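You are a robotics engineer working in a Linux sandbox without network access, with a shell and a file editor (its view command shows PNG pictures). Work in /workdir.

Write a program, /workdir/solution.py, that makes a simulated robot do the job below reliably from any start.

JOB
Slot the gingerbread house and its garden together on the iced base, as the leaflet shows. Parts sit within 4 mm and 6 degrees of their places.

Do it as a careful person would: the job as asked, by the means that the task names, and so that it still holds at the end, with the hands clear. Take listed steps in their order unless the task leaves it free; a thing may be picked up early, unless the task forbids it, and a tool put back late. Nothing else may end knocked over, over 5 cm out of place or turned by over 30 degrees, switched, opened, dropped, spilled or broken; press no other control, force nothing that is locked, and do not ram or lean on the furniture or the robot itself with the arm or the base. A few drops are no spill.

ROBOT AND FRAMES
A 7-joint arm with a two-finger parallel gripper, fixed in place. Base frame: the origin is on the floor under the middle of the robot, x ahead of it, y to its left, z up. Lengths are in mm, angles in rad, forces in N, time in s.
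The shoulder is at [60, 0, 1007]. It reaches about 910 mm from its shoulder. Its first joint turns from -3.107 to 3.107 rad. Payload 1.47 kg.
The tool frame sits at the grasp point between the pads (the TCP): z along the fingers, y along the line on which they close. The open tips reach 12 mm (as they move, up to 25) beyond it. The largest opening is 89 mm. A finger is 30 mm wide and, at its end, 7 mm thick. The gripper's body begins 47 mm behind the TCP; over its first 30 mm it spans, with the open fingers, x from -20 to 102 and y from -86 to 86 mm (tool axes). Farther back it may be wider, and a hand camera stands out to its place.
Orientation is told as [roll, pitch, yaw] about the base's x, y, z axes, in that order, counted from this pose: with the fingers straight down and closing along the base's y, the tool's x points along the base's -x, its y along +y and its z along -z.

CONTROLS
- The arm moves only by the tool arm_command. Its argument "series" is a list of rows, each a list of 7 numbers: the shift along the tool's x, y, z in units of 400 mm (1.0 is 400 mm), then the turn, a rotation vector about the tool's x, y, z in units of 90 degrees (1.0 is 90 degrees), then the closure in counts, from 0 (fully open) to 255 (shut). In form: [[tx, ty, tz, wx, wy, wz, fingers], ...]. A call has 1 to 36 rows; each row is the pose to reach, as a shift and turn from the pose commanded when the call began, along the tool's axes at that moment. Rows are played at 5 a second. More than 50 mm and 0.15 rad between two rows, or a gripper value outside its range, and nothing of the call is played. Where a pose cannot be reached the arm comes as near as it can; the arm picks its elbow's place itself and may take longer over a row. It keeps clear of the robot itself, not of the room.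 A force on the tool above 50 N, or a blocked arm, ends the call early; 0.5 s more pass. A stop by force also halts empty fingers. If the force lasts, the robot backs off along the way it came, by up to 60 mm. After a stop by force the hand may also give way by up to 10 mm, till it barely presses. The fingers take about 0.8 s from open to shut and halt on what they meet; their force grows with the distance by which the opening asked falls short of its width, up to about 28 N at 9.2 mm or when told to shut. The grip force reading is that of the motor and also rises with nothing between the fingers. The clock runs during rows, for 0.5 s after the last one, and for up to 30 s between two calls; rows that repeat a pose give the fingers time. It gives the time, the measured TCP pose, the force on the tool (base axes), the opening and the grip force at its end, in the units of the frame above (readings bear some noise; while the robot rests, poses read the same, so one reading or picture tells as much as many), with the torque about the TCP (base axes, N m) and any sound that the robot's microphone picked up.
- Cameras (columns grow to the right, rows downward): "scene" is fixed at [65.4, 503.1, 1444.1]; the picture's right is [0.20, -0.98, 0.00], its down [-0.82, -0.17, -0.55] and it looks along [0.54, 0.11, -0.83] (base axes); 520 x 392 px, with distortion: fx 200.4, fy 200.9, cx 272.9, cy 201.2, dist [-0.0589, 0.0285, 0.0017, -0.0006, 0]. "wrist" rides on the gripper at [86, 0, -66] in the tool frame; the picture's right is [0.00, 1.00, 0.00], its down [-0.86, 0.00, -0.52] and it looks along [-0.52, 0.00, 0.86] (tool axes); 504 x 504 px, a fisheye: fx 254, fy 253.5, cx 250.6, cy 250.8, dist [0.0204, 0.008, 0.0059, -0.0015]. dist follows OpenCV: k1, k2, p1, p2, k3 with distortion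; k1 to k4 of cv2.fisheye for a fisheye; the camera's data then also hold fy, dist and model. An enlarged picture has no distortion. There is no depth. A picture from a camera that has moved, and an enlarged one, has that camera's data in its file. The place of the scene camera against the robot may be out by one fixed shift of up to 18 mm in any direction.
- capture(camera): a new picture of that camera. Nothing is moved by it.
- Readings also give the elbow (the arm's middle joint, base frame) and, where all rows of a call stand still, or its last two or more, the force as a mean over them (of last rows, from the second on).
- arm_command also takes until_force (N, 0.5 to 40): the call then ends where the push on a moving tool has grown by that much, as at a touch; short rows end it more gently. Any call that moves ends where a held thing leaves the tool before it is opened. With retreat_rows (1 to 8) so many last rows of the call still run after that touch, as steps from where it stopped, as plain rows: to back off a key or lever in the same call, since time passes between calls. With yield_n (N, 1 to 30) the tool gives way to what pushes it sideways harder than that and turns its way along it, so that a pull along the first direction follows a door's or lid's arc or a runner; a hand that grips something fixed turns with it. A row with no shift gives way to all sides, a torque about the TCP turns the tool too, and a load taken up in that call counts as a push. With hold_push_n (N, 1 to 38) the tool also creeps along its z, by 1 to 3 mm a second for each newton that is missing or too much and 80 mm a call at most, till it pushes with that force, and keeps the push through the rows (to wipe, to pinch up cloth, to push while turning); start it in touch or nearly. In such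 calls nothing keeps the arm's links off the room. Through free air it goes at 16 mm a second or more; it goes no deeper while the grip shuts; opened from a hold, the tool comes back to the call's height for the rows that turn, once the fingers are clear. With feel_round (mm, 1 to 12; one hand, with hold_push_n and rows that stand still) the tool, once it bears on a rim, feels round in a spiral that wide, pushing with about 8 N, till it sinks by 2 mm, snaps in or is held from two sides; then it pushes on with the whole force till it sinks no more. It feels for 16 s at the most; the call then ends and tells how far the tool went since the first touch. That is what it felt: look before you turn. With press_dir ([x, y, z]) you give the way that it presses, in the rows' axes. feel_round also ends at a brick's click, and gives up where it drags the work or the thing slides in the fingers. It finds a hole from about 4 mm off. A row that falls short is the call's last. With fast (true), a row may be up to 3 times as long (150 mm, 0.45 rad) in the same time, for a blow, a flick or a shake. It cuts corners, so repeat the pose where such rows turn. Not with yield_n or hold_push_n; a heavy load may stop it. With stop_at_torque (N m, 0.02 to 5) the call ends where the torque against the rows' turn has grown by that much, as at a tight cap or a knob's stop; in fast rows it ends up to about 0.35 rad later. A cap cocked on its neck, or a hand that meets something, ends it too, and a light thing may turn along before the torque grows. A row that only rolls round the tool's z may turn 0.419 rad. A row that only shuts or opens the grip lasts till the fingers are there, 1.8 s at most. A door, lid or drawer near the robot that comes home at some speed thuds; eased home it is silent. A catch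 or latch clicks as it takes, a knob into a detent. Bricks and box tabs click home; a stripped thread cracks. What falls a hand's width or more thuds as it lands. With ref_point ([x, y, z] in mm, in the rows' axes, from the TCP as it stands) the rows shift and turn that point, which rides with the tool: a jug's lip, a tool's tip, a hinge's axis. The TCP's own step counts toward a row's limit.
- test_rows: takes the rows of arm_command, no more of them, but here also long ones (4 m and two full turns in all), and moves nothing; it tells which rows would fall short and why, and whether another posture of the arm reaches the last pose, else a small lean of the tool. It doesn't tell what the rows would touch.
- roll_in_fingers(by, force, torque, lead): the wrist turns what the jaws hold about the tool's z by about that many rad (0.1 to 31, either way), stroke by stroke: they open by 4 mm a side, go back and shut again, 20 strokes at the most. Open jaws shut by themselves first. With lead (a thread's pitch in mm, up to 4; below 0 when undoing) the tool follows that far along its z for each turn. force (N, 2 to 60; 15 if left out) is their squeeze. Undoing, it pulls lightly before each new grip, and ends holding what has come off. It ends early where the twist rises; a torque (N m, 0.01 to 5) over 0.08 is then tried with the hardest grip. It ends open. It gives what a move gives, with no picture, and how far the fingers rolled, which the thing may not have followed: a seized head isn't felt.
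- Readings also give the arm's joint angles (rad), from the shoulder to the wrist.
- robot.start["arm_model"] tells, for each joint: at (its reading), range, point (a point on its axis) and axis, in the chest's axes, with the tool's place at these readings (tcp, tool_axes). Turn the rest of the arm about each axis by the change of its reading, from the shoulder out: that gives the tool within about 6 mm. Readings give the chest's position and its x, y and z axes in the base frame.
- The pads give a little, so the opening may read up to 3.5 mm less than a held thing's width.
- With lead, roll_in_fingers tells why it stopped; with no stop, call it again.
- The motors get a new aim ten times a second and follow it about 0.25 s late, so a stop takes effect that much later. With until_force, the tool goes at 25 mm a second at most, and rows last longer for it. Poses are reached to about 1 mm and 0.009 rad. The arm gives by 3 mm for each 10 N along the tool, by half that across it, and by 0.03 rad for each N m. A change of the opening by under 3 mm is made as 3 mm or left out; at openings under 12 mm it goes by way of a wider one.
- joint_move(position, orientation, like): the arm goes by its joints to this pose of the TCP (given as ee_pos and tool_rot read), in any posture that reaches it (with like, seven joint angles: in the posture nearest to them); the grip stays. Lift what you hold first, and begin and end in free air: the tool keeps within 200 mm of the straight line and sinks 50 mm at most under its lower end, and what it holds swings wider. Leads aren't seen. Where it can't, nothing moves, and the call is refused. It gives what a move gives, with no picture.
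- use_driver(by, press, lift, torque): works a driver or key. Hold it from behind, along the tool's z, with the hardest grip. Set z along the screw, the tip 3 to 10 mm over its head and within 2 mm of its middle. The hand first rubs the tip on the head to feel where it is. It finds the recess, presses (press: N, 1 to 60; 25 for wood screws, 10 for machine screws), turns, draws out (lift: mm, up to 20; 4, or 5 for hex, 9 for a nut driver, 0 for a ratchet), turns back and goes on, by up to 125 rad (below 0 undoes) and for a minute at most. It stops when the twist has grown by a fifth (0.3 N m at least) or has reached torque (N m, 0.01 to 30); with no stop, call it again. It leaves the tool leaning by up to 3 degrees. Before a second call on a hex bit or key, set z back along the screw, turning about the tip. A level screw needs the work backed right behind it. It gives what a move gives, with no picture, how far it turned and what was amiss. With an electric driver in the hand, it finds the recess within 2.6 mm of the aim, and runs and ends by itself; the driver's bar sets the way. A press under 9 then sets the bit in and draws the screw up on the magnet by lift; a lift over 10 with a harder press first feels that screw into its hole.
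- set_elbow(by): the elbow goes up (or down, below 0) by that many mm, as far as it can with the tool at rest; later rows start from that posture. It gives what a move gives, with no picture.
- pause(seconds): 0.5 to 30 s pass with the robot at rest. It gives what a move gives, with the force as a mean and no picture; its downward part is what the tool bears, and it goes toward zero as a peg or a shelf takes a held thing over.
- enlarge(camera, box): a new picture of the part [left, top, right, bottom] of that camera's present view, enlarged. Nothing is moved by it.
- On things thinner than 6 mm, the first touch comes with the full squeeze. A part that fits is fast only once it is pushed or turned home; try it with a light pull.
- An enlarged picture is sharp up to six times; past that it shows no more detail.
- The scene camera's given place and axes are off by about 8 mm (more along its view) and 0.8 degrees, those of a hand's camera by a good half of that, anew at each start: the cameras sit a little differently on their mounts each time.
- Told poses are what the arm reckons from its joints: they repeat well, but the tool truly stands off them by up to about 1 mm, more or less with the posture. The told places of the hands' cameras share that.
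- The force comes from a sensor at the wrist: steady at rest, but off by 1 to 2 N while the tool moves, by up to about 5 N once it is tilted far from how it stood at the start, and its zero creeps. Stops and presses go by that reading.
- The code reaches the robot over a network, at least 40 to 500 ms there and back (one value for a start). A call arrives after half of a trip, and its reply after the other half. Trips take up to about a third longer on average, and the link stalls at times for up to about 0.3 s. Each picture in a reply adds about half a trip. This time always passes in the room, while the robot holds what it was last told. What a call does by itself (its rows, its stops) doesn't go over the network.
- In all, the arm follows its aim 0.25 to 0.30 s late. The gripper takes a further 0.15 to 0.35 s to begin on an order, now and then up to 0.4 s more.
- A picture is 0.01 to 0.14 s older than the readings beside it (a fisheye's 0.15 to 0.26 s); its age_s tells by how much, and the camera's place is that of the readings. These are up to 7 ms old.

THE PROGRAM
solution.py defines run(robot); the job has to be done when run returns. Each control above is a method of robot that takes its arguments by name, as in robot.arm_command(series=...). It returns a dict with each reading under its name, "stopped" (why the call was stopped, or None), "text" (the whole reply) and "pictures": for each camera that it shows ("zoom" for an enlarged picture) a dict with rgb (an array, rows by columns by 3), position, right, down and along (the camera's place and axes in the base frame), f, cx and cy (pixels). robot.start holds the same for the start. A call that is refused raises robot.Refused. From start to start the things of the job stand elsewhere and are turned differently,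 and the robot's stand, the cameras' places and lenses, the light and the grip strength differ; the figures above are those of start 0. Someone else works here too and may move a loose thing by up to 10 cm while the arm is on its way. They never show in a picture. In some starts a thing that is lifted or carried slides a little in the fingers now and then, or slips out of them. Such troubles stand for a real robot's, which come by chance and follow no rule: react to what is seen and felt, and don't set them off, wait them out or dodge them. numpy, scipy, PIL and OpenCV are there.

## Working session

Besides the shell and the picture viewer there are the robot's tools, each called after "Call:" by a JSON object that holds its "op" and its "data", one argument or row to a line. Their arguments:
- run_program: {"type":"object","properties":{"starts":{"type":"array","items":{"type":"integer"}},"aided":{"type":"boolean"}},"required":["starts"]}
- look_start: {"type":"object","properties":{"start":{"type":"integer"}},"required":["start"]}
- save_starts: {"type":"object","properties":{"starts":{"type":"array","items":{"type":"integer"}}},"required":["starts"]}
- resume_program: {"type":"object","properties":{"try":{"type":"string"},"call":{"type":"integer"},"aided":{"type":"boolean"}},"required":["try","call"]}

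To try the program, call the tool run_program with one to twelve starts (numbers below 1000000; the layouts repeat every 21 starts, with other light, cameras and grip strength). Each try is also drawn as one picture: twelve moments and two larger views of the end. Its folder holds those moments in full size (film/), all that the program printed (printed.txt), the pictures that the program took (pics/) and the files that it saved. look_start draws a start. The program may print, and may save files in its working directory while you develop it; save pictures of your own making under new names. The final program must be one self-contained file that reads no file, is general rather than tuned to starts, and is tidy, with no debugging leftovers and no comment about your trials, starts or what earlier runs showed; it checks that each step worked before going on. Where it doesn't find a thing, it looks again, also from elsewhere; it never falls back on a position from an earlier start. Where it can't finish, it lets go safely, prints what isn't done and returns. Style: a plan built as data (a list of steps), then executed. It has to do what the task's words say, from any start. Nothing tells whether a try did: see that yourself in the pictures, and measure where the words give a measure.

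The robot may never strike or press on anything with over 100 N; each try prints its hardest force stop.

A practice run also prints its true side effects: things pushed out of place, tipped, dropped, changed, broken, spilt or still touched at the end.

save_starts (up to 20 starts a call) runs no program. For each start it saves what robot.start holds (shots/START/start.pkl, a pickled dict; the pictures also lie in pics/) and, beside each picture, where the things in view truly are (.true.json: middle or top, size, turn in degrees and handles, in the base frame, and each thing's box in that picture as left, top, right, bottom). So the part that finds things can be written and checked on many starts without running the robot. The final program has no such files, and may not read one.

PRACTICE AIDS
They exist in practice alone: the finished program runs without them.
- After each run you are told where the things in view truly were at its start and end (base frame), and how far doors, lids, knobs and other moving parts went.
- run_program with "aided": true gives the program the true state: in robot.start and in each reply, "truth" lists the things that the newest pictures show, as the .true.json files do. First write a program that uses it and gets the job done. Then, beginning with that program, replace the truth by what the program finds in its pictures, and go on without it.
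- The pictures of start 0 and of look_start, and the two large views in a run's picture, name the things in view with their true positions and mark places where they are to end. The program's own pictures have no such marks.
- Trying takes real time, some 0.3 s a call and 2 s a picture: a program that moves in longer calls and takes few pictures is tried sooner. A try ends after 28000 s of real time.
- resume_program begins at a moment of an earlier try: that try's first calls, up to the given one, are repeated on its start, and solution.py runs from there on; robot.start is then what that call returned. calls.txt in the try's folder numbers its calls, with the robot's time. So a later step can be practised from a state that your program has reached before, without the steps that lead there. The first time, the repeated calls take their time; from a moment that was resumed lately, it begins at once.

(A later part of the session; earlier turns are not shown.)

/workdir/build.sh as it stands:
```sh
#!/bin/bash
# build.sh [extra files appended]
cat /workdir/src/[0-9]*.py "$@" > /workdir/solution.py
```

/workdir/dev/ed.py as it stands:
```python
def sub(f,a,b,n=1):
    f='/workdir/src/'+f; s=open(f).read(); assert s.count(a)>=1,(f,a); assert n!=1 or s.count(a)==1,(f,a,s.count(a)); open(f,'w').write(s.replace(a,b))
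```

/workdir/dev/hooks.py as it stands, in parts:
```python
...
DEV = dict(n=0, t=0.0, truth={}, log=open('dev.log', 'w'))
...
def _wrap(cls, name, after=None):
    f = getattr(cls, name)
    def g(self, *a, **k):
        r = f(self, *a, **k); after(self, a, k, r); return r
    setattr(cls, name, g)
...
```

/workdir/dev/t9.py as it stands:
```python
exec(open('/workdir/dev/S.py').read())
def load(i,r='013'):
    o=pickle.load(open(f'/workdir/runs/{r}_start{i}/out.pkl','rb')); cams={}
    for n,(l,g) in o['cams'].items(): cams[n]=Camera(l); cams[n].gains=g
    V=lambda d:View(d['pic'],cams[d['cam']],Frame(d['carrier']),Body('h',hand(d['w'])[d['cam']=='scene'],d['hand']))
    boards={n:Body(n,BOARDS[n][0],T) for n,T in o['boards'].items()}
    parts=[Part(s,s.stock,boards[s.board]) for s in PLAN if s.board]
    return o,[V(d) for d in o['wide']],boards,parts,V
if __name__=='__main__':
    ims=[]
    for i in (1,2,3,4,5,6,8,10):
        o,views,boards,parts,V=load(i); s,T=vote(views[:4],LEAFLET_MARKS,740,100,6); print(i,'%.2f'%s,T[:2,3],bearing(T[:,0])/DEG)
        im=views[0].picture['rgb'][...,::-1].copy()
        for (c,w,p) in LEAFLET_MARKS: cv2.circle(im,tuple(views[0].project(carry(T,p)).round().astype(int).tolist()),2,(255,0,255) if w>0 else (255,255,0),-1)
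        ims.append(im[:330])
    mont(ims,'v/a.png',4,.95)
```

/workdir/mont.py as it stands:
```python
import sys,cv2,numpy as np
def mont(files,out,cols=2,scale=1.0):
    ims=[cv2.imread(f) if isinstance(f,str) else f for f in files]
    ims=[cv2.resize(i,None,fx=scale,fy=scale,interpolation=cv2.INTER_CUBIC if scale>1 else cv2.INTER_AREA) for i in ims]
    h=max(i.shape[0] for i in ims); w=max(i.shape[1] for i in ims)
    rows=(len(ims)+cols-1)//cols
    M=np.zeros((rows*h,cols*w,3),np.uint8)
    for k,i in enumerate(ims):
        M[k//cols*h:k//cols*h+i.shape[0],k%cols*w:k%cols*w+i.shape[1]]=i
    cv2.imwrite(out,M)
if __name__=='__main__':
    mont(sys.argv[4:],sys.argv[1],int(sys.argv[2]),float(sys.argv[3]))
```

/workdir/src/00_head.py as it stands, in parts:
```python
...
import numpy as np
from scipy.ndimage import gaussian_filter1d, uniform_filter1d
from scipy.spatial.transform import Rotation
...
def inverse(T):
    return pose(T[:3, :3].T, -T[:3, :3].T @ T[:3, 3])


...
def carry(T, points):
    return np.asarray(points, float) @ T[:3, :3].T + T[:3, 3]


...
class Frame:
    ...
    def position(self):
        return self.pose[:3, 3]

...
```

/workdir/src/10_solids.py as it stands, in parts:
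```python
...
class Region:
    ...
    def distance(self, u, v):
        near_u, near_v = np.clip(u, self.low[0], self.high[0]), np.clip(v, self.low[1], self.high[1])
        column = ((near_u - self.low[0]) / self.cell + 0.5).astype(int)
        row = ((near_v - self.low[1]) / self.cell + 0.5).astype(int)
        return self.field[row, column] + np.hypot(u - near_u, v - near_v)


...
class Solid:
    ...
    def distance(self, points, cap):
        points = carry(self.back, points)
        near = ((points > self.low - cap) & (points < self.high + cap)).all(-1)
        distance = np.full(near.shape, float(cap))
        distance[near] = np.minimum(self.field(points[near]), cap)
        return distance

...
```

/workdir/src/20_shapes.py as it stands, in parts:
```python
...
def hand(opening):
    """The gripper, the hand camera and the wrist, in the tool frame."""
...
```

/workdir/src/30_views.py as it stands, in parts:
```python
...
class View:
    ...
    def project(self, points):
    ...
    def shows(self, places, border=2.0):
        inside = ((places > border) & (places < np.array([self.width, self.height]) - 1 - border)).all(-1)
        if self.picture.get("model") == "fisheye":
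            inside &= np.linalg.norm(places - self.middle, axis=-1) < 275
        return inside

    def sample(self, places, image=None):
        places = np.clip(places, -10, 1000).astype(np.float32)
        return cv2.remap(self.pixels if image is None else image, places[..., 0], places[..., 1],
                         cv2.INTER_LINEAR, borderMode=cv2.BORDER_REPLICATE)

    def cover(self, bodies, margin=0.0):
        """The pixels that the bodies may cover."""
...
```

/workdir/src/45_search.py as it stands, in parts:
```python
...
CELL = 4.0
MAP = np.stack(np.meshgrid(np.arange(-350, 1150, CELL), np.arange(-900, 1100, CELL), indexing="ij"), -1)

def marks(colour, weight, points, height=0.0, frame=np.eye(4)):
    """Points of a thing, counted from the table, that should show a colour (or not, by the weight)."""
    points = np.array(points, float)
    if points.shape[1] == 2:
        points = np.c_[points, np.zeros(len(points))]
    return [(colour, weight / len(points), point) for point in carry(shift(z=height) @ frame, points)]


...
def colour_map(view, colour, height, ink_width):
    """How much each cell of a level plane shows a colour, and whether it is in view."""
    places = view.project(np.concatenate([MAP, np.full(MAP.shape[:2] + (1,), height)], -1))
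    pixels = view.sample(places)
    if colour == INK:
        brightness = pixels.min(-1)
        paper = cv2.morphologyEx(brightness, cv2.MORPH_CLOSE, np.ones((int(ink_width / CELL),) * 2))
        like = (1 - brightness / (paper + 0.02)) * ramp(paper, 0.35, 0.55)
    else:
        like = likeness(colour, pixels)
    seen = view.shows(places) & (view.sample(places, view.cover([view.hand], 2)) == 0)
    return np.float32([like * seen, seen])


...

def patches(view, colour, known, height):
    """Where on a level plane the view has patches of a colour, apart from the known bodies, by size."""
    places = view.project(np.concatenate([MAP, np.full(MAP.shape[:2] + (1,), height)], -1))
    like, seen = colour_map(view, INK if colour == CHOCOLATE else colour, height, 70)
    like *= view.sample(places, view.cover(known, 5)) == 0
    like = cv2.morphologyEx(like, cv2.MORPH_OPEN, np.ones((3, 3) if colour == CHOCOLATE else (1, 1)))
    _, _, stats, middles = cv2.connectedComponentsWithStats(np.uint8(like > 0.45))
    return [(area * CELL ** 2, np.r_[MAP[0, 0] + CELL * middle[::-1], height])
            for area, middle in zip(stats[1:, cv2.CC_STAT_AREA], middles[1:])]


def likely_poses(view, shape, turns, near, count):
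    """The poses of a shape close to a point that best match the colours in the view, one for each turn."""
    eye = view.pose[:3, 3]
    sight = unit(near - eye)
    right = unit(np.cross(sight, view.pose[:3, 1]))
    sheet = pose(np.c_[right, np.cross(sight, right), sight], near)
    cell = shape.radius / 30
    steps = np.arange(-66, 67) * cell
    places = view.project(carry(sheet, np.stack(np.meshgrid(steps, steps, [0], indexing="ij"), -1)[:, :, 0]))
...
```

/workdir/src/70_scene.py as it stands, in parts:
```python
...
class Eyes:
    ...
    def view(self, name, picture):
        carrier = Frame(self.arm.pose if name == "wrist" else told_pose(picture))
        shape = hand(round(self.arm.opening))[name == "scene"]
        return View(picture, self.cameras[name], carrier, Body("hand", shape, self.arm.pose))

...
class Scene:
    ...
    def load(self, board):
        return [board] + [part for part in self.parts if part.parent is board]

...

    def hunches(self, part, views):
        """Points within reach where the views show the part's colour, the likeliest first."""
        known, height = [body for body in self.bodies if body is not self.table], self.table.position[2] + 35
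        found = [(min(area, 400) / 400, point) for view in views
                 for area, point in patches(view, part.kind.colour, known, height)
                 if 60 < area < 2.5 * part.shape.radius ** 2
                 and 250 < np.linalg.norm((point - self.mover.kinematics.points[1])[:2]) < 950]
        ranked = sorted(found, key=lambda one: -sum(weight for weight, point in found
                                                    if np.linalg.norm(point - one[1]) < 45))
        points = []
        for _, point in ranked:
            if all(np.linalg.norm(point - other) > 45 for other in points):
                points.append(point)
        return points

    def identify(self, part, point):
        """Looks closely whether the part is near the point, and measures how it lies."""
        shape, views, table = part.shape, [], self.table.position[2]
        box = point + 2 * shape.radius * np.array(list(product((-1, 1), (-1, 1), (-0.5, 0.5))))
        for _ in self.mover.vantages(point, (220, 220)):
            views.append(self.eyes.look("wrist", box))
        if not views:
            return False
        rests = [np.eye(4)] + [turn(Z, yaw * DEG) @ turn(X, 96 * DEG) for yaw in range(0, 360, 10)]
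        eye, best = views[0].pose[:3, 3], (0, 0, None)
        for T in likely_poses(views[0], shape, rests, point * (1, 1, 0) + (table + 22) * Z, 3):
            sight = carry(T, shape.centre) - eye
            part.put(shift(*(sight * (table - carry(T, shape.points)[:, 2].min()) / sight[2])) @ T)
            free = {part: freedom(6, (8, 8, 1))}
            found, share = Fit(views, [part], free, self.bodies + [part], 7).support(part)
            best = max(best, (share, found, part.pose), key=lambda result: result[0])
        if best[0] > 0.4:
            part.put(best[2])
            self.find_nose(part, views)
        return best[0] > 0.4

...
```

View /workdir/v/a.png

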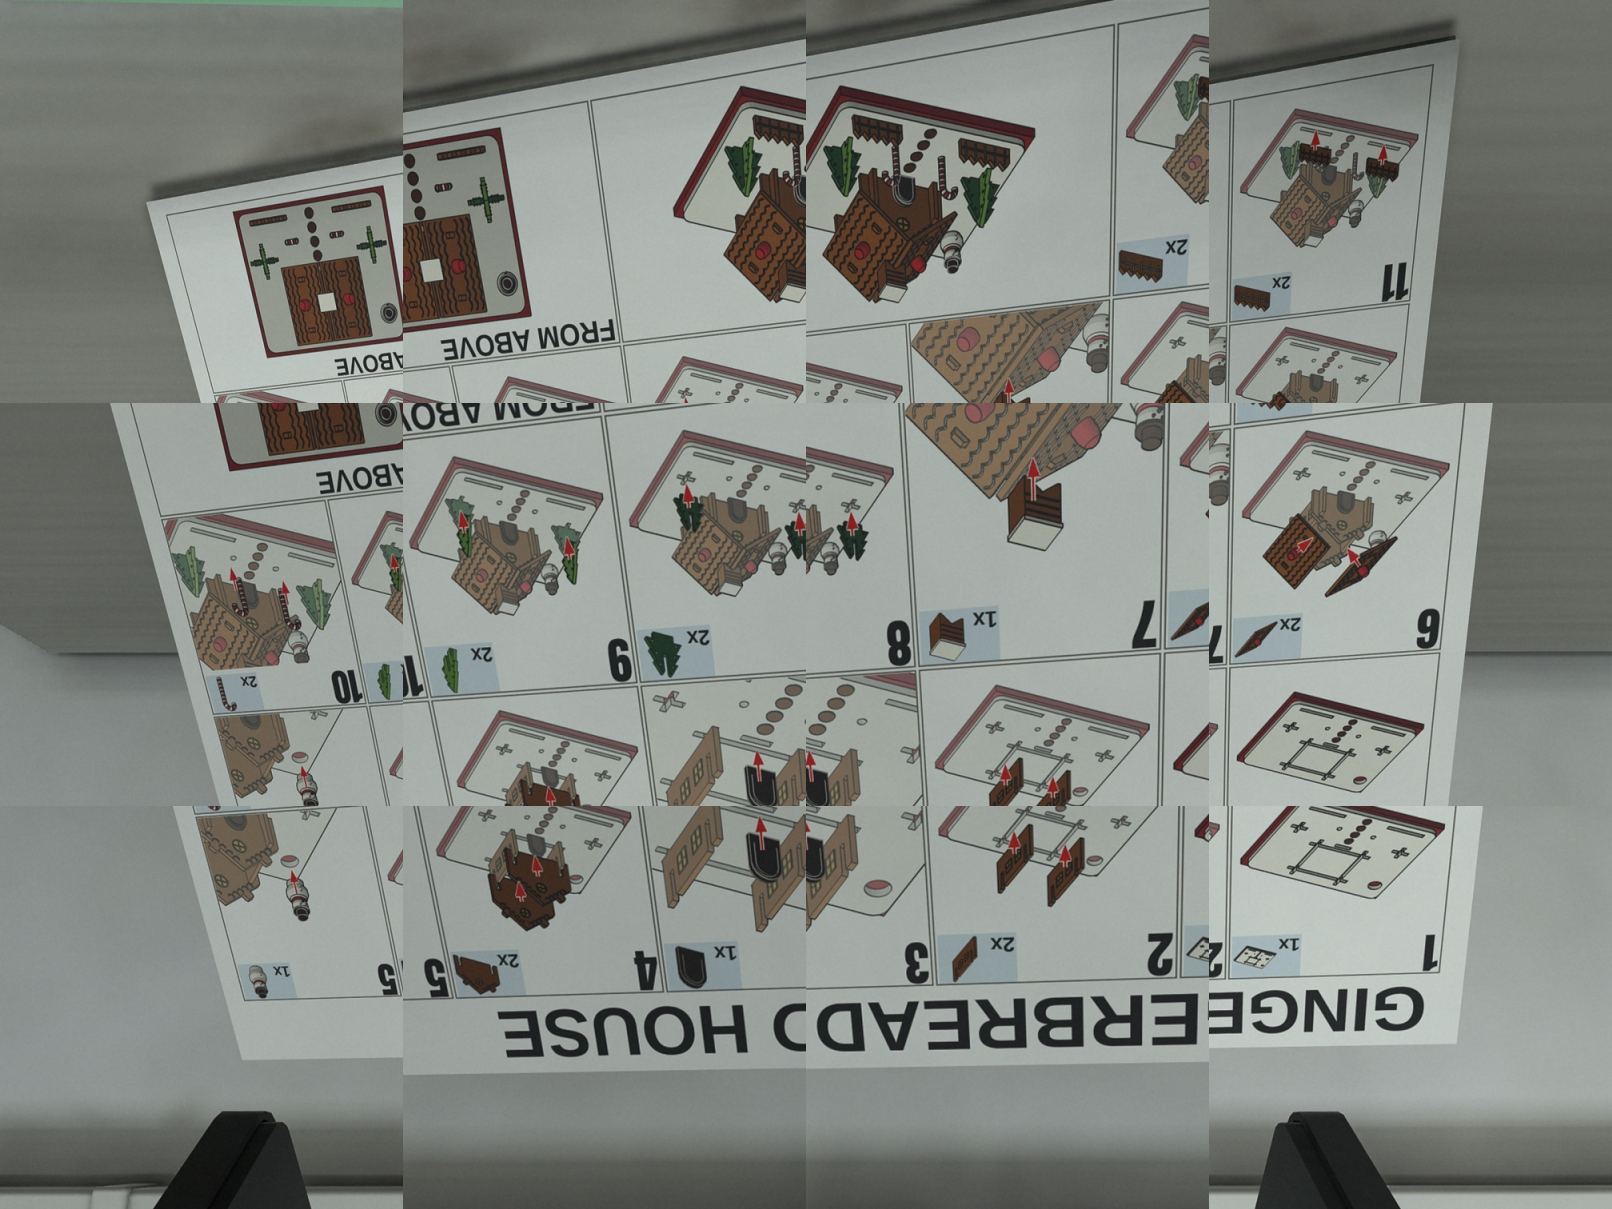

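```bash
cd /workdir && cat > /tmp/e.py <<'EOF'
exec(open('/workdir/dev/ed.py').read())
s=open('/workdir/src/45_search.py').read()
a=s.index('def patches('); b=s.index('def likely_poses(')
s=s[:a]+'''def corners_and_curves(view, hidden, height):
    """How much each cell of a level plane shows edges that run in several directions, and whether it is in view."""
    places = view.project(plane(height))
    seen = cv2.erode(np.uint8(view.shows(places, 8) & (view.sample(places, hidden) == 0)), np.ones((3, 3)))
    slopes = np.array(np.gradient(np.log(view.sample(places) + 0.15), axis=(0, 1)))
    along, across = slopes * (seen / np.maximum(np.sqrt((slopes ** 2).sum((0, 3))) / 0.35, 1))[..., None]
    a, b, c, seen = (cv2.GaussianBlur(np.float32(image), None, 14 / CELL) for image in
                     ((along * along).sum(2), (along * across).sum(2), (across * across).sum(2), seen))
    return np.array([np.sqrt(np.maximum((a + c) / 2 - np.hypot((a - c) / 2, b), 0)), seen])


'''+s[b:]
s=s.replace('''    places = view.project(np.concatenate([MAP, np.full(MAP.shape[:2] + (1,), height)], -1))
    pixels''','''    places = view.project(plane(height))
    pixels''')
s=s.replace('''def marks(colour''','''def plane(height):
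    return np.concatenate([MAP, np.full(MAP.shape[:2] + (1,), height)], -1)


def marks(colour''')
open('/workdir/src/45_search.py','w').write(s)
s=open('/workdir/src/70_scene.py').read()
a=s.index('    def hunches('); b=s.index('    def identify(')
s=s[:a]+'''    def hunches(self, part, views):
        """Points within reach where the views show something unknown, the likeliest first."""
        known = [body for body in self.bodies if body is not self.table]
        cells = plane(self.table.position[2] + 28)
        busy, seen = sum(corners_and_curves(view, view.cover(known + [view.hand], 4) | view.cover(
            [body for body in known if body is self.leaflet], 20), cells[0, 0, 2]) for view in views)
        reach = np.linalg.norm((cells - self.mover.kinematics.points[1])[..., :2], axis=-1)
        score = busy / (seen + 1) * (reach > 250) * (reach < 950)
        for body in known:
            if body.parent is None:
                margin = 28 if body is self.leaflet else 8
                score *= body.shape.distance(carry(inverse(body.pose), cells - 18 * Z), 30) > margin
        peaks = (score == maximum_filter(score, 19)) & (score > 0.03)
        return cells[peaks][np.argsort(-score[peaks])]

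'''+s[b:]
open('/workdir/src/70_scene.py','w').write(s)
sub('00_head.py','gaussian_filter1d, uniform','gaussian_filter1d, maximum_filter, uniform')
EOF
python3 /tmp/e.py; cat > /tmp/t2.py <<'EOF'
__name__='x'; exec(open('/workdir/dev/t9.py').read())
for i in (1,2,3,4,5,6,8,10):
    o=load(i)[0]; print(i,len(o['close']),o['T'].keys())
EOF
python3 /tmp/t2.py; cat runs/013_start4/printed.txt | head -30
```

```text
1 0 dict_keys([])
2 0 dict_keys([])
3 0 dict_keys([])
4 0 dict_keys([])
5 0 dict_keys([])
6 0 dict_keys([])
8 0 dict_keys([])
10 0 dict_keys([])
EXC KeyError('sugar snowman')
```

```bash
cd /workdir && cat >> dev/hooks.py <<'EOF'
DEV['looks'] = []
def _look_after(s, a, k, v):
    B = DEV['B']
    DEV['looks'].append(dict(cam=a[0], carrier=v.carrier.local, hand=v.hand.local, w=round(s.arm.opening), t=DEV['t'], fit=DEV['n'] + 1, camlocal=v.camera.local, gains=v.camera.gains,
                             bodies=[(b.name, b.pose, getattr(b.parent, 'name', None if b.parent is None else 'held')) for b in B.scene.bodies]))
    pickle.dump(DEV['looks'], open('looks.pkl', 'wb'))
_wrap(Eyes, 'look', _look_after)
EOF
./build.sh dev/hooks.py && python3 -c "import solution"; rm -f dev.log; nproc; free -g
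```

```text
2
               total        used        free      shared  buff/cache   available
Mem:               3           0           3           0           0           3
Swap:              0           0           0
```

Call:
{"op": "run_program", "data": {
  "starts": [0,2,3,4,5,8]
}}

```text
start 0: the program ran to its end; ended at 281 s after 114 calls; force stops 0; side effects: none; picture: runs/014_start0/film.png
truly, at the start (base frame, mm): iced house base middle [436.0, 403.0, 750.0], turned -50.0 degrees; gingerbread side wall middle [181.0, 676.0, 780.0], turned -47.0 degrees; gingerbread gable middle [225.0, 717.0, 803.0], turned -47.0 degrees; dark tree half middle [114.0, 660.0, 782.0], turned -47.0 degrees; light tree half middle [205.0, 562.0, 787.0], turned -47.0 degrees; gingerbread fence middle [93.0, 595.0, 767.0], turned -47.0 degrees; gingerbread roof panel middle [646.0, 259.0, 772.0], turned -46.0 degrees; candy cane middle [550.0, 196.0, 782.0], turned -46.0 degrees; gingerbread side wall middle [271.0, 580.0, 780.0], turned -47.0 degrees; gingerbread gable middle [314.0, 621.0, 803.0], turned -47.0 degrees; dark tree half middle [159.0, 612.0, 782.0], turned -47.0 degrees; light tree half middle [250.0, 514.0, 787.0], turned -47.0 degrees; gingerbread fence middle [183.0, 498.0, 767.0], turned -47.0 degrees; gingerbread roof panel middle [736.0, 167.0, 772.0], turned -46.0 degrees; candy cane middle [592.0, 153.0, 782.0], turned -46.0 degrees; chocolate door middle [97.0, 509.0, 773.0], turned -47.0 degrees
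truly, at the end (base frame, mm): iced house base middle [436.0, 403.0, 750.0], turned -50.0 degrees; gingerbread side wall middle [181.0, 676.0, 780.0], turned -47.0 degrees; gingerbread gable middle [225.0, 717.0, 803.0], turned -47.0 degrees; dark tree half middle [114.0, 660.0, 782.0], turned -47.0 degrees; light tree half middle [205.0, 562.0, 787.0], turned -47.0 degrees; gingerbread fence middle [93.0, 595.0, 767.0], turned -47.0 degrees; gingerbread roof panel middle [646.0, 259.0, 772.0], turned -46.0 degrees; candy cane middle [550.0, 196.0, 782.0], turned -46.0 degrees; gingerbread side wall middle [271.0, 580.0, 780.0], turned -47.0 degrees; gingerbread gable middle [314.0, 621.0, 803.0], turned -47.0 degrees; dark tree half middle [159.0, 612.0, 782.0], turned -47.0 degrees; light tree half middle [250.0, 514.0, 787.0], turned -47.0 degrees; gingerbread fence middle [183.0, 498.0, 767.0], turned -47.0 degrees; gingerbread roof panel middle [736.0, 167.0, 772.0], turned -46.0 degrees; candy cane middle [592.0, 153.0, 782.0], turned -46.0 degrees; chocolate door middle [97.0, 509.0, 773.0], turned -47.0 degrees
EXC Trouble("the arm didn't get through")

start 2: the program ran to its end; ended at 99 s after 43 calls; force stops 0; side effects: none; picture: runs/014_start2/film.png
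truly, at the start (base frame, mm): iced house base middle [410.0, 432.0, 750.0], turned 137.0 degrees; gingerbread side wall middle [157.0, 773.0, 780.0], turned -48.0 degrees; gingerbread gable middle [202.0, 814.0, 803.0], turned -48.0 degrees; dark tree half middle [90.0, 758.0, 782.0], turned -48.0 degrees; light tree half middle [180.0, 659.0, 787.0], turned -48.0 degrees; gingerbread fence middle [68.0, 693.0, 767.0], turned -48.0 degrees; gingerbread roof panel middle [605.0, 274.0, 772.0], turned -45.0 degrees; candy cane middle [510.0, 209.0, 782.0], turned -45.0 degrees; gingerbread side wall middle [246.0, 675.0, 780.0], turned -48.0 degrees; gingerbread gable middle [290.0, 716.0, 803.0], turned -48.0 degrees; dark tree half middle [134.0, 709.0, 782.0], turned -48.0 degrees; light tree half middle [224.0, 610.0, 787.0], turned -48.0 degrees; gingerbread fence middle [157.0, 595.0, 767.0], turned -48.0 degrees; gingerbread roof panel middle [696.0, 184.0, 772.0], turned -45.0 degrees; candy cane middle [552.0, 167.0, 782.0], turned -45.0 degrees; chocolate door middle [72.0, 607.0, 773.0], turned -48.0 degrees
truly, at the end (base frame, mm): iced house base middle [410.0, 432.0, 750.0], turned 137.0 degrees; gingerbread side wall middle [157.0, 773.0, 780.0], turned -48.0 degrees; gingerbread gable middle [202.0, 814.0, 803.0], turned -48.0 degrees; dark tree half middle [90.0, 758.0, 782.0], turned -48.0 degrees; light tree half middle [180.0, 659.0, 787.0], turned -48.0 degrees; gingerbread fence middle [68.0, 693.0, 767.0], turned -48.0 degrees; gingerbread roof panel middle [605.0, 274.0, 772.0], turned -45.0 degrees; candy cane middle [510.0, 209.0, 782.0], turned -45.0 degrees; gingerbread side wall middle [246.0, 675.0, 780.0], turned -48.0 degrees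; gingerbread gable middle [290.0, 716.0, 803.0], turned -48.0 degrees; dark tree half middle [134.0, 709.0, 782.0], turned -48.0 degrees; light tree half middle [224.0, 610.0, 787.0], turned -48.0 degrees; gingerbread fence middle [157.0, 595.0, 767.0], turned -48.0 degrees; gingerbread roof panel middle [696.0, 184.0, 772.0], turned -45.0 degrees; candy cane middle [552.0, 167.0, 782.0], turned -45.0 degrees; chocolate door middle [72.0, 607.0, 773.0], turned -48.0 degrees
EXC Trouble('the fingers met something at the left fence')

start 3: the program ran to its end; ended at 222 s after 101 calls; force stops 0; side effects: none; picture: runs/014_start3/film.png
truly, at the start (base frame, mm): iced house base middle [429.0, 365.0, 750.0], turned -51.0 degrees; gingerbread side wall middle [227.0, 728.0, 780.0], turned -42.0 degrees; gingerbread gable middle [267.0, 773.0, 803.0], turned -42.0 degrees; dark tree half middle [162.0, 706.0, 782.0], turned -42.0 degrees; light tree half middle [261.0, 617.0, 787.0], turned -42.0 degrees; gingerbread fence middle [147.0, 639.0, 767.0], turned -42.0 degrees; gingerbread roof panel middle [668.0, 253.0, 772.0], turned -43.0 degrees; candy cane middle [575.0, 185.0, 782.0], turned -43.0 degrees; gingerbread side wall middle [325.0, 640.0, 780.0], turned -42.0 degrees; gingerbread gable middle [365.0, 684.0, 803.0], turned -42.0 degrees; dark tree half middle [211.0, 662.0, 782.0], turned -42.0 degrees; light tree half middle [310.0, 573.0, 787.0], turned -42.0 degrees; gingerbread fence middle [245.0, 551.0, 767.0], turned -42.0 degrees; gingerbread roof panel middle [762.0, 166.0, 772.0], turned -43.0 degrees; candy cane middle [619.0, 144.0, 782.0], turned -43.0 degrees; chocolate door middle [159.0, 554.0, 773.0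], turned -42.0 degrees
truly, at the end (base frame, mm): iced house base middle [429.0, 365.0, 750.0], turned -51.0 degrees; gingerbread side wall middle [227.0, 728.0, 780.0], turned -42.0 degrees; gingerbread gable middle [267.0, 773.0, 803.0], turned -42.0 degrees; dark tree half middle [162.0, 706.0, 782.0], turned -42.0 degrees; light tree half middle [261.0, 617.0, 787.0], turned -42.0 degrees; gingerbread fence middle [147.0, 639.0, 767.0], turned -42.0 degrees; gingerbread roof panel middle [668.0, 253.0, 772.0], turned -43.0 degrees; candy cane middle [575.0, 185.0, 782.0], turned -43.0 degrees; gingerbread side wall middle [325.0, 640.0, 780.0], turned -42.0 degrees; gingerbread gable middle [365.0, 684.0, 803.0], turned -42.0 degrees; dark tree half middle [211.0, 662.0, 782.0], turned -42.0 degrees; light tree half middle [310.0, 573.0, 787.0], turned -42.0 degrees; gingerbread fence middle [245.0, 551.0, 767.0], turned -42.0 degrees; gingerbread roof panel middle [762.0, 166.0, 772.0], turned -43.0 degrees; candy cane middle [619.0, 144.0, 782.0], turned -43.0 degrees; chocolate door middle [159.0, 554.0, 773.0], turned -42.0 degrees
EXC Trouble("the arm didn't get through")

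start 4: the program ran to its end; ended at 258 s after 127 calls; force stops 0; side effects: none; picture: runs/014_start4/film.png
truly, at the start (base frame, mm): iced house base middle [526.0, 57.0, 750.0], turned -92.0 degrees; gingerbread side wall middle [665.0, 431.0, 780.0], turned -92.0 degrees; gingerbread gable middle [725.0, 430.0, 803.0], turned -92.0 degrees; dark tree half middle [606.0, 467.0, 782.0], turned -92.0 degrees; light tree half middle [603.0, 333.0, 787.0], turned -92.0 degrees; gingerbread fence middle [545.0, 434.0, 767.0], turned -92.0 degrees; gingerbread roof panel middle [588.0, -176.0, 772.0], turned -90.0 degrees; candy cane middle [475.0, -154.0, 782.0], turned -90.0 degrees; gingerbread side wall middle [662.0, 299.0, 780.0], turned -92.0 degrees; gingerbread gable middle [722.0, 298.0, 803.0], turned -92.0 degrees; dark tree half middle [605.0, 401.0, 782.0], turned -92.0 degrees; light tree half middle [601.0, 267.0, 787.0], turned -92.0 degrees; gingerbread fence middle [542.0, 303.0, 767.0], turned -92.0 degrees; gingerbread roof panel middle [588.0, -304.0, 772.0], turned -90.0 degrees; candy cane middle [475.0, -214.0, 782.0], turned -90.0 degrees; chocolate door middle [489.0, 370.0, 773.0], turned -92.0 degrees
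truly, at the end (base frame, mm): iced house base middle [526.0, 57.0, 750.0], turned -92.0 degrees; gingerbread side wall middle [665.0, 431.0, 780.0], turned -92.0 degrees; gingerbread gable middle [725.0, 430.0, 803.0], turned -92.0 degrees; dark tree half middle [606.0, 467.0, 782.0], turned -92.0 degrees; light tree half middle [603.0, 333.0, 787.0], turned -92.0 degrees; gingerbread fence middle [545.0, 434.0, 767.0], turned -92.0 degrees; gingerbread roof panel middle [588.0, -176.0, 772.0], turned -90.0 degrees; candy cane middle [475.0, -154.0, 782.0], turned -90.0 degrees; gingerbread side wall middle [662.0, 299.0, 780.0], turned -92.0 degrees; gingerbread gable middle [722.0, 298.0, 803.0], turned -92.0 degrees; dark tree half middle [605.0, 401.0, 782.0], turned -92.0 degrees; light tree half middle [601.0, 267.0, 787.0], turned -92.0 degrees; gingerbread fence middle [542.0, 303.0, 767.0], turned -92.0 degrees; gingerbread roof panel middle [588.0, -304.0, 772.0], turned -90.0 degrees; candy cane middle [475.0, -214.0, 782.0], turned -90.0 degrees; sugar snowman middle [578.0, -405.0, 769.0], turned 58.0 degrees
EXC Trouble("the snowman isn't to be seen")

start 5: the program ran to its end; ended at 378 s after 197 calls; force stops 0; side effects: gh wall1 is still touched; picture: runs/014_start5/film.png
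truly, at the start (base frame, mm): iced house base middle [510.0, 115.0, 750.0], turned -90.0 degrees; gingerbread side wall middle [594.0, 493.0, 780.0], turned -100.0 degrees; gingerbread gable middle [653.0, 482.0, 803.0], turned -100.0 degrees; dark tree half middle [542.0, 538.0, 782.0], turned -101.0 degrees; light tree half middle [517.0, 406.0, 787.0], turned -100.0 degrees; gingerbread fence middle [476.0, 515.0, 767.0], turned -100.0 degrees; gingerbread roof panel middle [520.0, -117.0, 772.0], turned -89.0 degrees; candy cane middle [406.0, -98.0, 782.0], turned -89.0 degrees; gingerbread side wall middle [570.0, 364.0, 780.0], turned -100.0 degrees; gingerbread gable middle [629.0, 353.0, 803.0], turned -100.0 degrees; dark tree half middle [530.0, 473.0, 782.0], turned -100.0 degrees; light tree half middle [505.0, 341.0, 787.0], turned -100.0 degrees; gingerbread fence middle [452.0, 385.0, 767.0], turned -100.0 degrees; gingerbread roof panel middle [523.0, -245.0, 772.0], turned -89.0 degrees; candy cane middle [408.0, -158.0, 782.0], turned -89.0 degrees; chocolate door middle [410.0, 460.0, 773.0], turned -100.0 degrees
truly, at the end (base frame, mm): iced house base middle [510.0, 114.0, 750.0], turned -90.0 degrees; gingerbread side wall middle [594.0, 493.0, 780.0], turned -100.0 degrees; gingerbread gable middle [653.0, 482.0, 803.0], turned -100.0 degrees; dark tree half middle [542.0, 538.0, 782.0], turned -101.0 degrees; light tree half middle [517.0, 406.0, 787.0], turned -100.0 degrees; gingerbread fence middle [476.0, 515.0, 767.0], turned -100.0 degrees; gingerbread roof panel middle [520.0, -117.0, 772.0], turned -89.0 degrees; candy cane middle [406.0, -98.0, 782.0], turned -89.0 degrees; gingerbread side wall middle [550.0, 158.0,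 789.0], turned 0.0 degrees; gingerbread gable middle [629.0, 353.0, 803.0], turned -100.0 degrees; dark tree half middle [530.0, 473.0, 782.0], turned -100.0 degrees; light tree half middle [505.0, 341.0, 787.0], turned -100.0 degrees; gingerbread fence middle [452.0, 385.0, 767.0], turned -100.0 degrees; gingerbread roof panel middle [523.0, -245.0, 772.0], turned -89.0 degrees; candy cane middle [408.0, -158.0, 782.0], turned -89.0 degrees; chocolate door middle [410.0, 460.0, 773.0], turned -100.0 degrees
EXC Trouble("the left side wall won't go in")

start 8: the program ran to its end; ended at 199 s after 99 calls; force stops 0; side effects: none; picture: runs/014_start8/film.png
truly, at the start (base frame, mm): iced house base middle [530.0, 199.0, 750.0], turned -53.0 degrees; gingerbread side wall middle [385.0, 606.0, 780.0], turned -57.0 degrees; gingerbread gable middle [435.0, 639.0, 803.0], turned -57.0 degrees; dark tree half middle [316.0, 602.0, 782.0], turned -57.0 degrees; light tree half middle [389.0, 489.0, 787.0], turned -57.0 degrees; gingerbread fence middle [284.0, 540.0, 767.0], turned -57.0 degrees; gingerbread roof panel middle [752.0, 79.0, 772.0], turned -45.0 degrees; candy cane middle [657.0, 15.0, 782.0], turned -45.0 degrees; gingerbread side wall middle [457.0, 495.0, 780.0], turned -57.0 degrees; gingerbread gable middle [507.0, 528.0, 803.0], turned -57.0 degrees; dark tree half middle [352.0, 546.0, 782.0], turned -57.0 degrees; light tree half middle [425.0, 434.0, 787.0], turned -57.0 degrees; gingerbread fence middle [356.0, 430.0, 767.0], turned -57.0 degrees; gingerbread roof panel middle [843.0, -11.0, 772.0], turned -45.0 degrees; candy cane middle [699.0, -28.0, 782.0], turned -45.0 degrees; chocolate door middle [274.0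, 455.0, 773.0], turned -57.0 degrees
truly, at the end (base frame, mm): iced house base middle [530.0, 199.0, 750.0], turned -53.0 degrees; gingerbread side wall middle [385.0, 606.0, 780.0], turned -57.0 degrees; gingerbread gable middle [435.0, 639.0, 803.0], turned -57.0 degrees; dark tree half middle [316.0, 602.0, 782.0], turned -57.0 degrees; light tree half middle [389.0, 489.0, 787.0], turned -57.0 degrees; gingerbread fence middle [284.0, 540.0, 767.0], turned -57.0 degrees; gingerbread roof panel middle [752.0, 79.0, 772.0], turned -45.0 degrees; candy cane middle [657.0, 15.0, 782.0], turned -45.0 degrees; gingerbread side wall middle [457.0, 495.0, 780.0], turned -57.0 degrees; gingerbread gable middle [507.0, 528.0, 803.0], turned -57.0 degrees; dark tree half middle [352.0, 546.0, 782.0], turned -57.0 degrees; light tree half middle [425.0, 434.0, 787.0], turned -57.0 degrees; gingerbread fence middle [356.0, 430.0, 767.0], turned -57.0 degrees; gingerbread roof panel middle [843.0, -11.0, 772.0], turned -45.0 degrees; candy cane middle [699.0, -28.0, 782.0], turned -45.0 degrees; chocolate door middle [274.0, 455.0, 773.0], turned -57.0 degrees
EXC Trouble("the arm didn't get through")
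```

```bash
cd /workdir && grep -v '^ *[0-9.]* \{8\}' runs/014_start5/dev.log | cut -c1-170 | sed -n 1,200p | awk 'NR>12' | head -120
```

```text
  23.7   route [ 0. -0.  0.] [0. 0. 0.] 0.1s
  28.7   route [0. 0. 0.] [ 0. -0.  0.] 0.1s
  39.2   route [0. 0. 0.] [0. 0. 0.] 0.1s
  43.3   fit002 1.4s base 5177/0.92
  43.3   route [0. 0. 0.] [0. 0. 0.] 0.1s
  49.3   fit003 0.8s rack 161/0.57 left_side_wall 159/0.96 right_side_wall 145/0.96 door 58/0.82 back_gable 200/0.92 front_gable 214/0.92 left_dark_tree_half 125/0.91 rig
  49.3   route [ 0. -0.  0.] [0. 0. 0.] 0.1s
  56.8   fit004 0.7s tray 371/0.97 left_roof_panel 367/0.91 right_roof_panel 334/0.81 chimney 103/0.54 left_candy_cane 72/0.19 right_candy_cane 68/0.18
  56.8   vote 1 75 1.05 [514.  88.] -90
  56.8   fit005 2.8s base 2427/1.00 rack 311/0.84 left_side_wall 338/1.00 right_side_wall 226/0.99 door 46/0.66 back_gable 367/0.93 front_gable 236/0.93 left_dark_tree_ha
  56.8   hunches [[558.0, -380.0, 768.0], [294.0, -504.0, 768.0], [298.0, -664.0, 768.0], [334.0, 752.0, 768.0], [318.0, 848.0, 768.0], [710.0, -528.0, 768.0]]
  56.8   route [0. 0. 0.] [0. 0. 0.] 0.1s
  65.6   route [-0.  0.  0.] [0. 0. 0.] 0.1s
  70.2   fit006 0.1s snowman 9/0.04
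  70.2   fit007 0.1s snowman 7/0.03
  70.2   fit008 0.1s snowman 2/0.01
  70.2   route [-0.  0.  0.] [-0.  0.  0.] 0.1s
  73.4   route [0. 0. 0.] [ 0. -0.  0.] 0.1s
  78.1   fit009 0.1s snowman 8/0.03
  78.1   fit010 0.1s snowman 34/0.13
  78.1   fit011 0.1s snowman 2/0.01
  78.1   route [0. 0. 0.] [-0.  0.  0.] 0.1s
  80.9   route [0. 0. 0.] [-0.  0.  0.] 0.1s
  91.4   fit012 0.1s snowman 17/0.07
  91.4   fit013 0.1s snowman 22/0.08
  91.4   fit014 0.1s snowman 10/0.04
  93.2   elbow [-1.1   0.82 -0.51  1.12  0.83  1.24  1.96] [-1.19  0.79 -0.33  1.13  0.7   1.19  2.01] 1.8s
  93.2   route [ 0. -0. 35.] [-0.  0. 35.] 0.2s
 111.9   elbow [ 0.65  0.89  0.79  1.28 -0.76  0.81 -1.53] [ 0.97  0.74  0.26  1.31 -0.22  0.68 -1.79] 1.7s
 111.9   route [-0.  0.  0.] [ 0. -0.  0.] 0.1s
 116.3   fit015 0.1s snowman 11/0.05
 116.3   fit016 0.1s snowman 13/0.05
 116.3   fit017 0.1s snowman 13/0.05
 118.8   route [0. 0. 0.] [0. 0. 0.] 0.1s
 121.5   fit018 0.1s snowman 0/0.00
 121.5   fit019 0.1s snowman 0/0.00
 121.5   fit020 0.1s snowman 0/0.00
 121.5   route [-0.  0.  0.] [0. 0. 0.] 0.1s
 130.2   jump True [-0.1  -0.61  0.    2.33 -0.    0.98  0.  ]
 132.1   jump True [-0.86 -0.6  -0.02  2.33 -0.01  0.98  0.01]
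 135.7   jump True [ 1.35 -0.61  0.03  2.33  0.02  0.98 -0.01]
 135.7   hunches [[558.0, -376.0, 768.0], [258.0, 896.0, 768.0], [290.0, -512.0, 768.0], [274.0, 732.0, 768.0], [246.0, 672.0, 768.0], [646.0, -540.0, 768.0]]
 135.7   route [0. 0. 0.] [0. 0. 0.] 0.1s
 147.0   elbow [-0.18  0.78 -0.84  1.29  0.57  1.32 -2.2 ] [-0.58  0.62 -0.19  1.31  0.12  1.22 -1.97] 1.8s
 147.0   route [ 0. -0.  0.] [0. 0. 0.] 0.1s
 151.4   fit021 0.1s snowman 20/0.10
 151.4   fit022 0.1s snowman 11/0.06
 151.4   fit023 0.1s snowman 14/0.07
 151.4   route [-0.  0.  0.] [0. 0. 0.] 0.1s
 164.6   route [-0.  0.  0.] [0. 0. 0.] 0.1s
 172.9   fit024 0.1s snowman 14/0.06
 172.9   fit025 0.1s snowman 15/0.06
 172.9   fit026 0.1s snowman 28/0.11
 175.1   elbow [ 0.98  1.07  0.56  1.03 -0.72  0.48 -1.54] [ 1.2   0.99  0.16  1.07 -0.15  0.39 -1.83] 2.2s
 175.1   route [0. 0. 0.] [-0.  0.  0.] 0.1s
 191.8   elbow [-0.25  0.66 -1.08  1.62  0.61  1.24  1.53] [-0.91  0.4  -0.19  1.66  0.08  1.1   1.86] 1.9s
 191.8   route [-0.  0.  0.] [0. 0. 0.] 0.1s
 196.2   fit027 0.1s snowman 12/0.06
 196.2   fit028 0.1s snowman 26/0.13
 196.2   fit029 0.1s snowman 32/0.12
 196.2   route [ 0. -0.  0.] [0. 0. 0.] 0.1s
 210.4   route [0. 0. 0.] [0. 0. 0.] 0.1s
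 215.1   fit030 0.1s snowman 37/0.15
 215.1   fit031 0.1s snowman 32/0.11
 215.1   fit032 0.1s snowman 26/0.09
 217.1   elbow [ 0.59  0.91  0.88  1.26 -0.3   1.02  0.62] [0.83 0.77 0.46 1.26 0.11 1.   0.41] 2.0s
 219.0   route [0. 0. 0.] [0. 0. 0.] 0.1s
 223.6   fit033 0.1s snowman 4/0.02
 223.6   fit034 0.1s snowman 3/0.01
 223.6   fit035 0.1s snowman 11/0.05
 225.4   elbow [ 0.46  0.8   0.81  1.45 -0.16  0.95 -1.38] [ 0.63  0.7   0.55  1.45  0.08  0.94 -1.52] 1.8s
 225.4   route [-0.  0.  0.] [0. 0. 0.] 0.1s
 233.5   jump True [ 1.01 -0.61  0.02  2.33  0.02  0.98 -0.01]
 233.5   jump False [ 1.01 -0.61  0.02  2.33  0.02  0.98 -0.01]
 233.5   route [ 0. -0.  0.] [0. 0. 0.] 0.1s
 242.4   jump True [-0.55 -0.6   0.01  2.33  0.01  0.98 -0.01]
 244.7   jump True [-1.46 -0.6  -0.03  2.33 -0.02  0.98  0.01]
 244.7   hunches [[558.0, -372.0, 768.0], [342.0, 760.0, 768.0], [286.0, -508.0, 768.0], [706.0, -528.0, 768.0], [710.0, -636.0, 768.0], [494.0, -560.0, 768.0]]
 244.7   route [0. 0. 0.] [0. 0. 0.] 0.1s
 250.1   route [-0.  0.  0.] [0. 0. 0.] 0.1s
 254.7   fit036 0.1s snowman 130/0.48
 254.7   fit037 0.1s snowman 8/0.03
 254.7   fit038 0.1s snowman 10/0.04
 254.7   nose True [ 554.04 -371.62  741.32] [-0.01  0.02  1.  ] -163.5
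 254.7 MOVE left side wall
 254.7   grip (array([14.,  0., 65.]), array([ 0.9,  0. , -0.3]), 'lean 20 20 cost 2.7') 2.0s
 265.7   route [0. 0. 0.] [0. 0. 0.] 0.1s
 271.9   fit039 0.6s rack 57/0.38 left_side_wall 176/0.90 right_side_wall 136/0.99 back_gable 140/0.93 front_gable 42/0.95 left_dark_tree_half 49/0.64 right_dark_tree_hal
 274.2   fit040 0.6s rack 51/0.39 left_side_wall 164/0.86 right_side_wall 150/0.97 door 2/0.12 back_gable 104/0.79 front_gable 10/0.91 left_dark_tree_half 40/0.83 left_li
 278.3   guarded True None [-0.3, 0.0, -0.2]
 279.6   closed 5.6 joints [-0.    0.64  0.6   1.85 -0.14  0.53  2.33]
 282.9   elbow [-0.03  0.61  0.64  1.84 -0.15  0.57  2.34] [ 0.07  0.57  0.52  1.85 -0.01  0.56  2.25] 1.1s
 282.9   route [ 0.  0. 35.] [ 0.  0. 35.] 0.3s
 287.6   fit041 0.6s base 2437/0.99 left_side_wall 312/0.84
 287.6   held [ 1.88 -0.46 25.44 -0.87 -0.18  0.48] w 5.6
 290.4   fit042 0.2s base 977/0.99 left_side_wall 136/0.95
 290.4   held [ 0.2  -0.66 15.01  0.41  0.4   0.37] w 5.6
 292.4   settle [-0.3   0.09 15.15  0.1  -0.17  0.09]
 294.1   settle [-0.7   0.29 15.26  0.11  0.29  0.09]
 295.7   settle [ 0.6   0.55 14.94  0.16 -0.17  0.07]
 297.4   settle [-0.08 -0.34 15.39  0.1   0.   -0.2 ]
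 300.6   STOP stopped in row 13: the force on the tool changed by as much as was ask [-0.4, 0.2, 0.8] w 5.6
 300.6   guarded False [ 0.4   0.34  3.39  0.1   0.   -0.2 ] [-0.4, 0.2, 0.8]
 302.2   fit043 0.5s base 2218/0.99 left_side_wall 243/0.85
 302.2   held [ 0.19 -0.55  6.31 -0.18 -0.46 -0.2 ] w 5.6
 304.9   settle [-0.22 -0.23  6.79 -0.07  0.13  0.06]
 306.8   STOP stopped in row 6: the force on the tool changed by as much as was aske [-0.4, 0.3, 0.2] w 5.6
 306.8   guarded False [ 0.2  -0.04  2.47 -0.07  0.02  0.06] [-0.4, 0.3, 0.2]
 308.5   fit044 0.5s base 2228/0.99 left_side_wall 244/0.84
 308.5   held [ 0.42 -0.68  6.6  -0.27 -0.13 -0.12] w 5.6
 311.1   settle [-0.31  0.    5.85 -0.1   0.16 -0.16]
 312.8   settle [ 0.11 -0.14  6.37 -0.1  -0.13  0.03]
 314.5   STOP stopped in row 5: the force on the tool changed by as much as was aske [-0.6, 0.5, 0.8] w 5.6
 314.5   guarded False [ 0.1   0.09  2.47 -0.2  -0.13  0.18] [-0.6, 0.5, 0.8]
 315.9   fit045 0.5s base 2218/0.99 left_side_wall 243/0.82
 315.9   held [ 0.52 -0.54  6.61  0.41 -0.3   0.02] w 5.6
 318.6   settle [-0.16  0.12  6.65  0.14  0.1  -0.24]
 320.3   settle [-0.16  0.11  6.15 -0.13  0.1  -0.2 ]
 321.9   settle [ 0.27  0.39  6.02  0.25 -0.02 -0.05]
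 323.6   settle [-0.12  0.02  6.77  0.14  0.16 -0.24]
```

```bash
cd /workdir && tail -32 runs/014_start5/dev.log | cut -c1-200; ls runs/014_start5; cd runs/014_start5; python3 /workdir/mont.py /workdir/v/a.png 3 0.6 fit006.jpg fit007.jpg fit036.jpg ../014_start4/fit006.jpg ../014_start2/fit006.jpg ../014_start2/fit007.jpg ../014_start0/fit006.jpg ../014_start3/fit006.jpg ../014_start8/fit006.jpg
```

```text
 368.7   settle [ 0.64  0.06  7.17 -0.03 -0.   -0.13]
 370.6   STOP stopped in row 6: the force on the tool changed by as much as was aske [2.3, 1.2, -0.2] w 5.2
 370.6   guarded False [-0.21  0.03  4.17  0.03 -0.4  -0.17] [2.3, 1.2, -0.2]
 372.1   fit051 0.5s base 2267/0.99 left_side_wall 251/0.85
 372.1         Camera [ 0.13  0.05  0.16 -0.01 -0.01 -0.  ] 
 372.1         base [ 0.    0.08 -0.29  0.01 -0.01  0.  ] 
 372.1         Frame [-0.09 -0.04 -0.05 -0.1   0.57  0.02] in hand [-1.19 -0.41 -0.4  -0.19  3.19  0.08] sd [0.31 0.13 0.33 0.11 0.31 0.13]
 372.1   held [ 0.1  -0.53  7.9  -0.11 -0.76  0.29] w 5.6
 374.8   settle [-0.5  -0.05  9.23 -0.17  0.63  0.53]
 376.4   settle [-0.85 -0.27  8.62 -0.06  0.23 -0.03]
 378.1   settle [-0.66 -0.04  8.68 -0.01  0.06  0.06]
 378.1 TROUBLE the left side wall won't go in
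 378.1 Traceback (most recent call last):
  File "solution.py", line 1735, in run
    try: _run(robot)
         ~~~~^^^^^^^
  File "solution.py", line 1656, in run
    Builder(robot).build()
    ~~~~~~~~~~~~~~~~~~~~^^
  File "solution.py", line 1652, in build
    self.move(part)
    ~~~~~~~~~^^^^^^
  File "solution.py", line 1724, in _move2
    LOG('MOVE', part.name); r = _move(self, part, *a)
                                ~~~~~^^^^^^^^^^^^^^^^
  File "solution.py", line 1601, in move
    self.seat(part, place)
    ~~~~~~~~~^^^^^^^^^^^^^
  File "solution.py", line 1647, in seat
    raise Trouble(f"the {part.name} won't go in")
<run_path>.Trouble: the left side wall won't go in

calls.txt
dev.log
film
film.png
fit001.jpg
fit002.jpg
fit003.jpg
fit004.jpg
fit005.jpg
fit006.jpg
fit007.jpg
fit008.jpg
fit009.jpg
fit010.jpg
fit011.jpg
fit012.jpg
fit013.jpg
fit014.jpg
fit015.jpg
fit016.jpg
fit017.jpg
fit018.jpg
fit019.jpg
fit020.jpg
fit021.jpg
fit022.jpg
fit023.jpg
fit024.jpg
fit025.jpg
fit026.jpg
fit027.jpg
fit028.jpg
fit029.jpg
fit030.jpg
fit031.jpg
fit032.jpg
fit033.jpg
fit034.jpg
fit035.jpg
fit036.jpg
fit037.jpg
fit038.jpg
fit039.jpg
fit040.jpg
fit041.jpg
fit042.jpg
fit043.jpg
fit044.jpg
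fit045.jpg
fit046.jpg
fit047.jpg
fit048.jpg
fit049.jpg
fit050.jpg
fit051.jpg
looks.pkl
pics
printed.txt
solution.py
```

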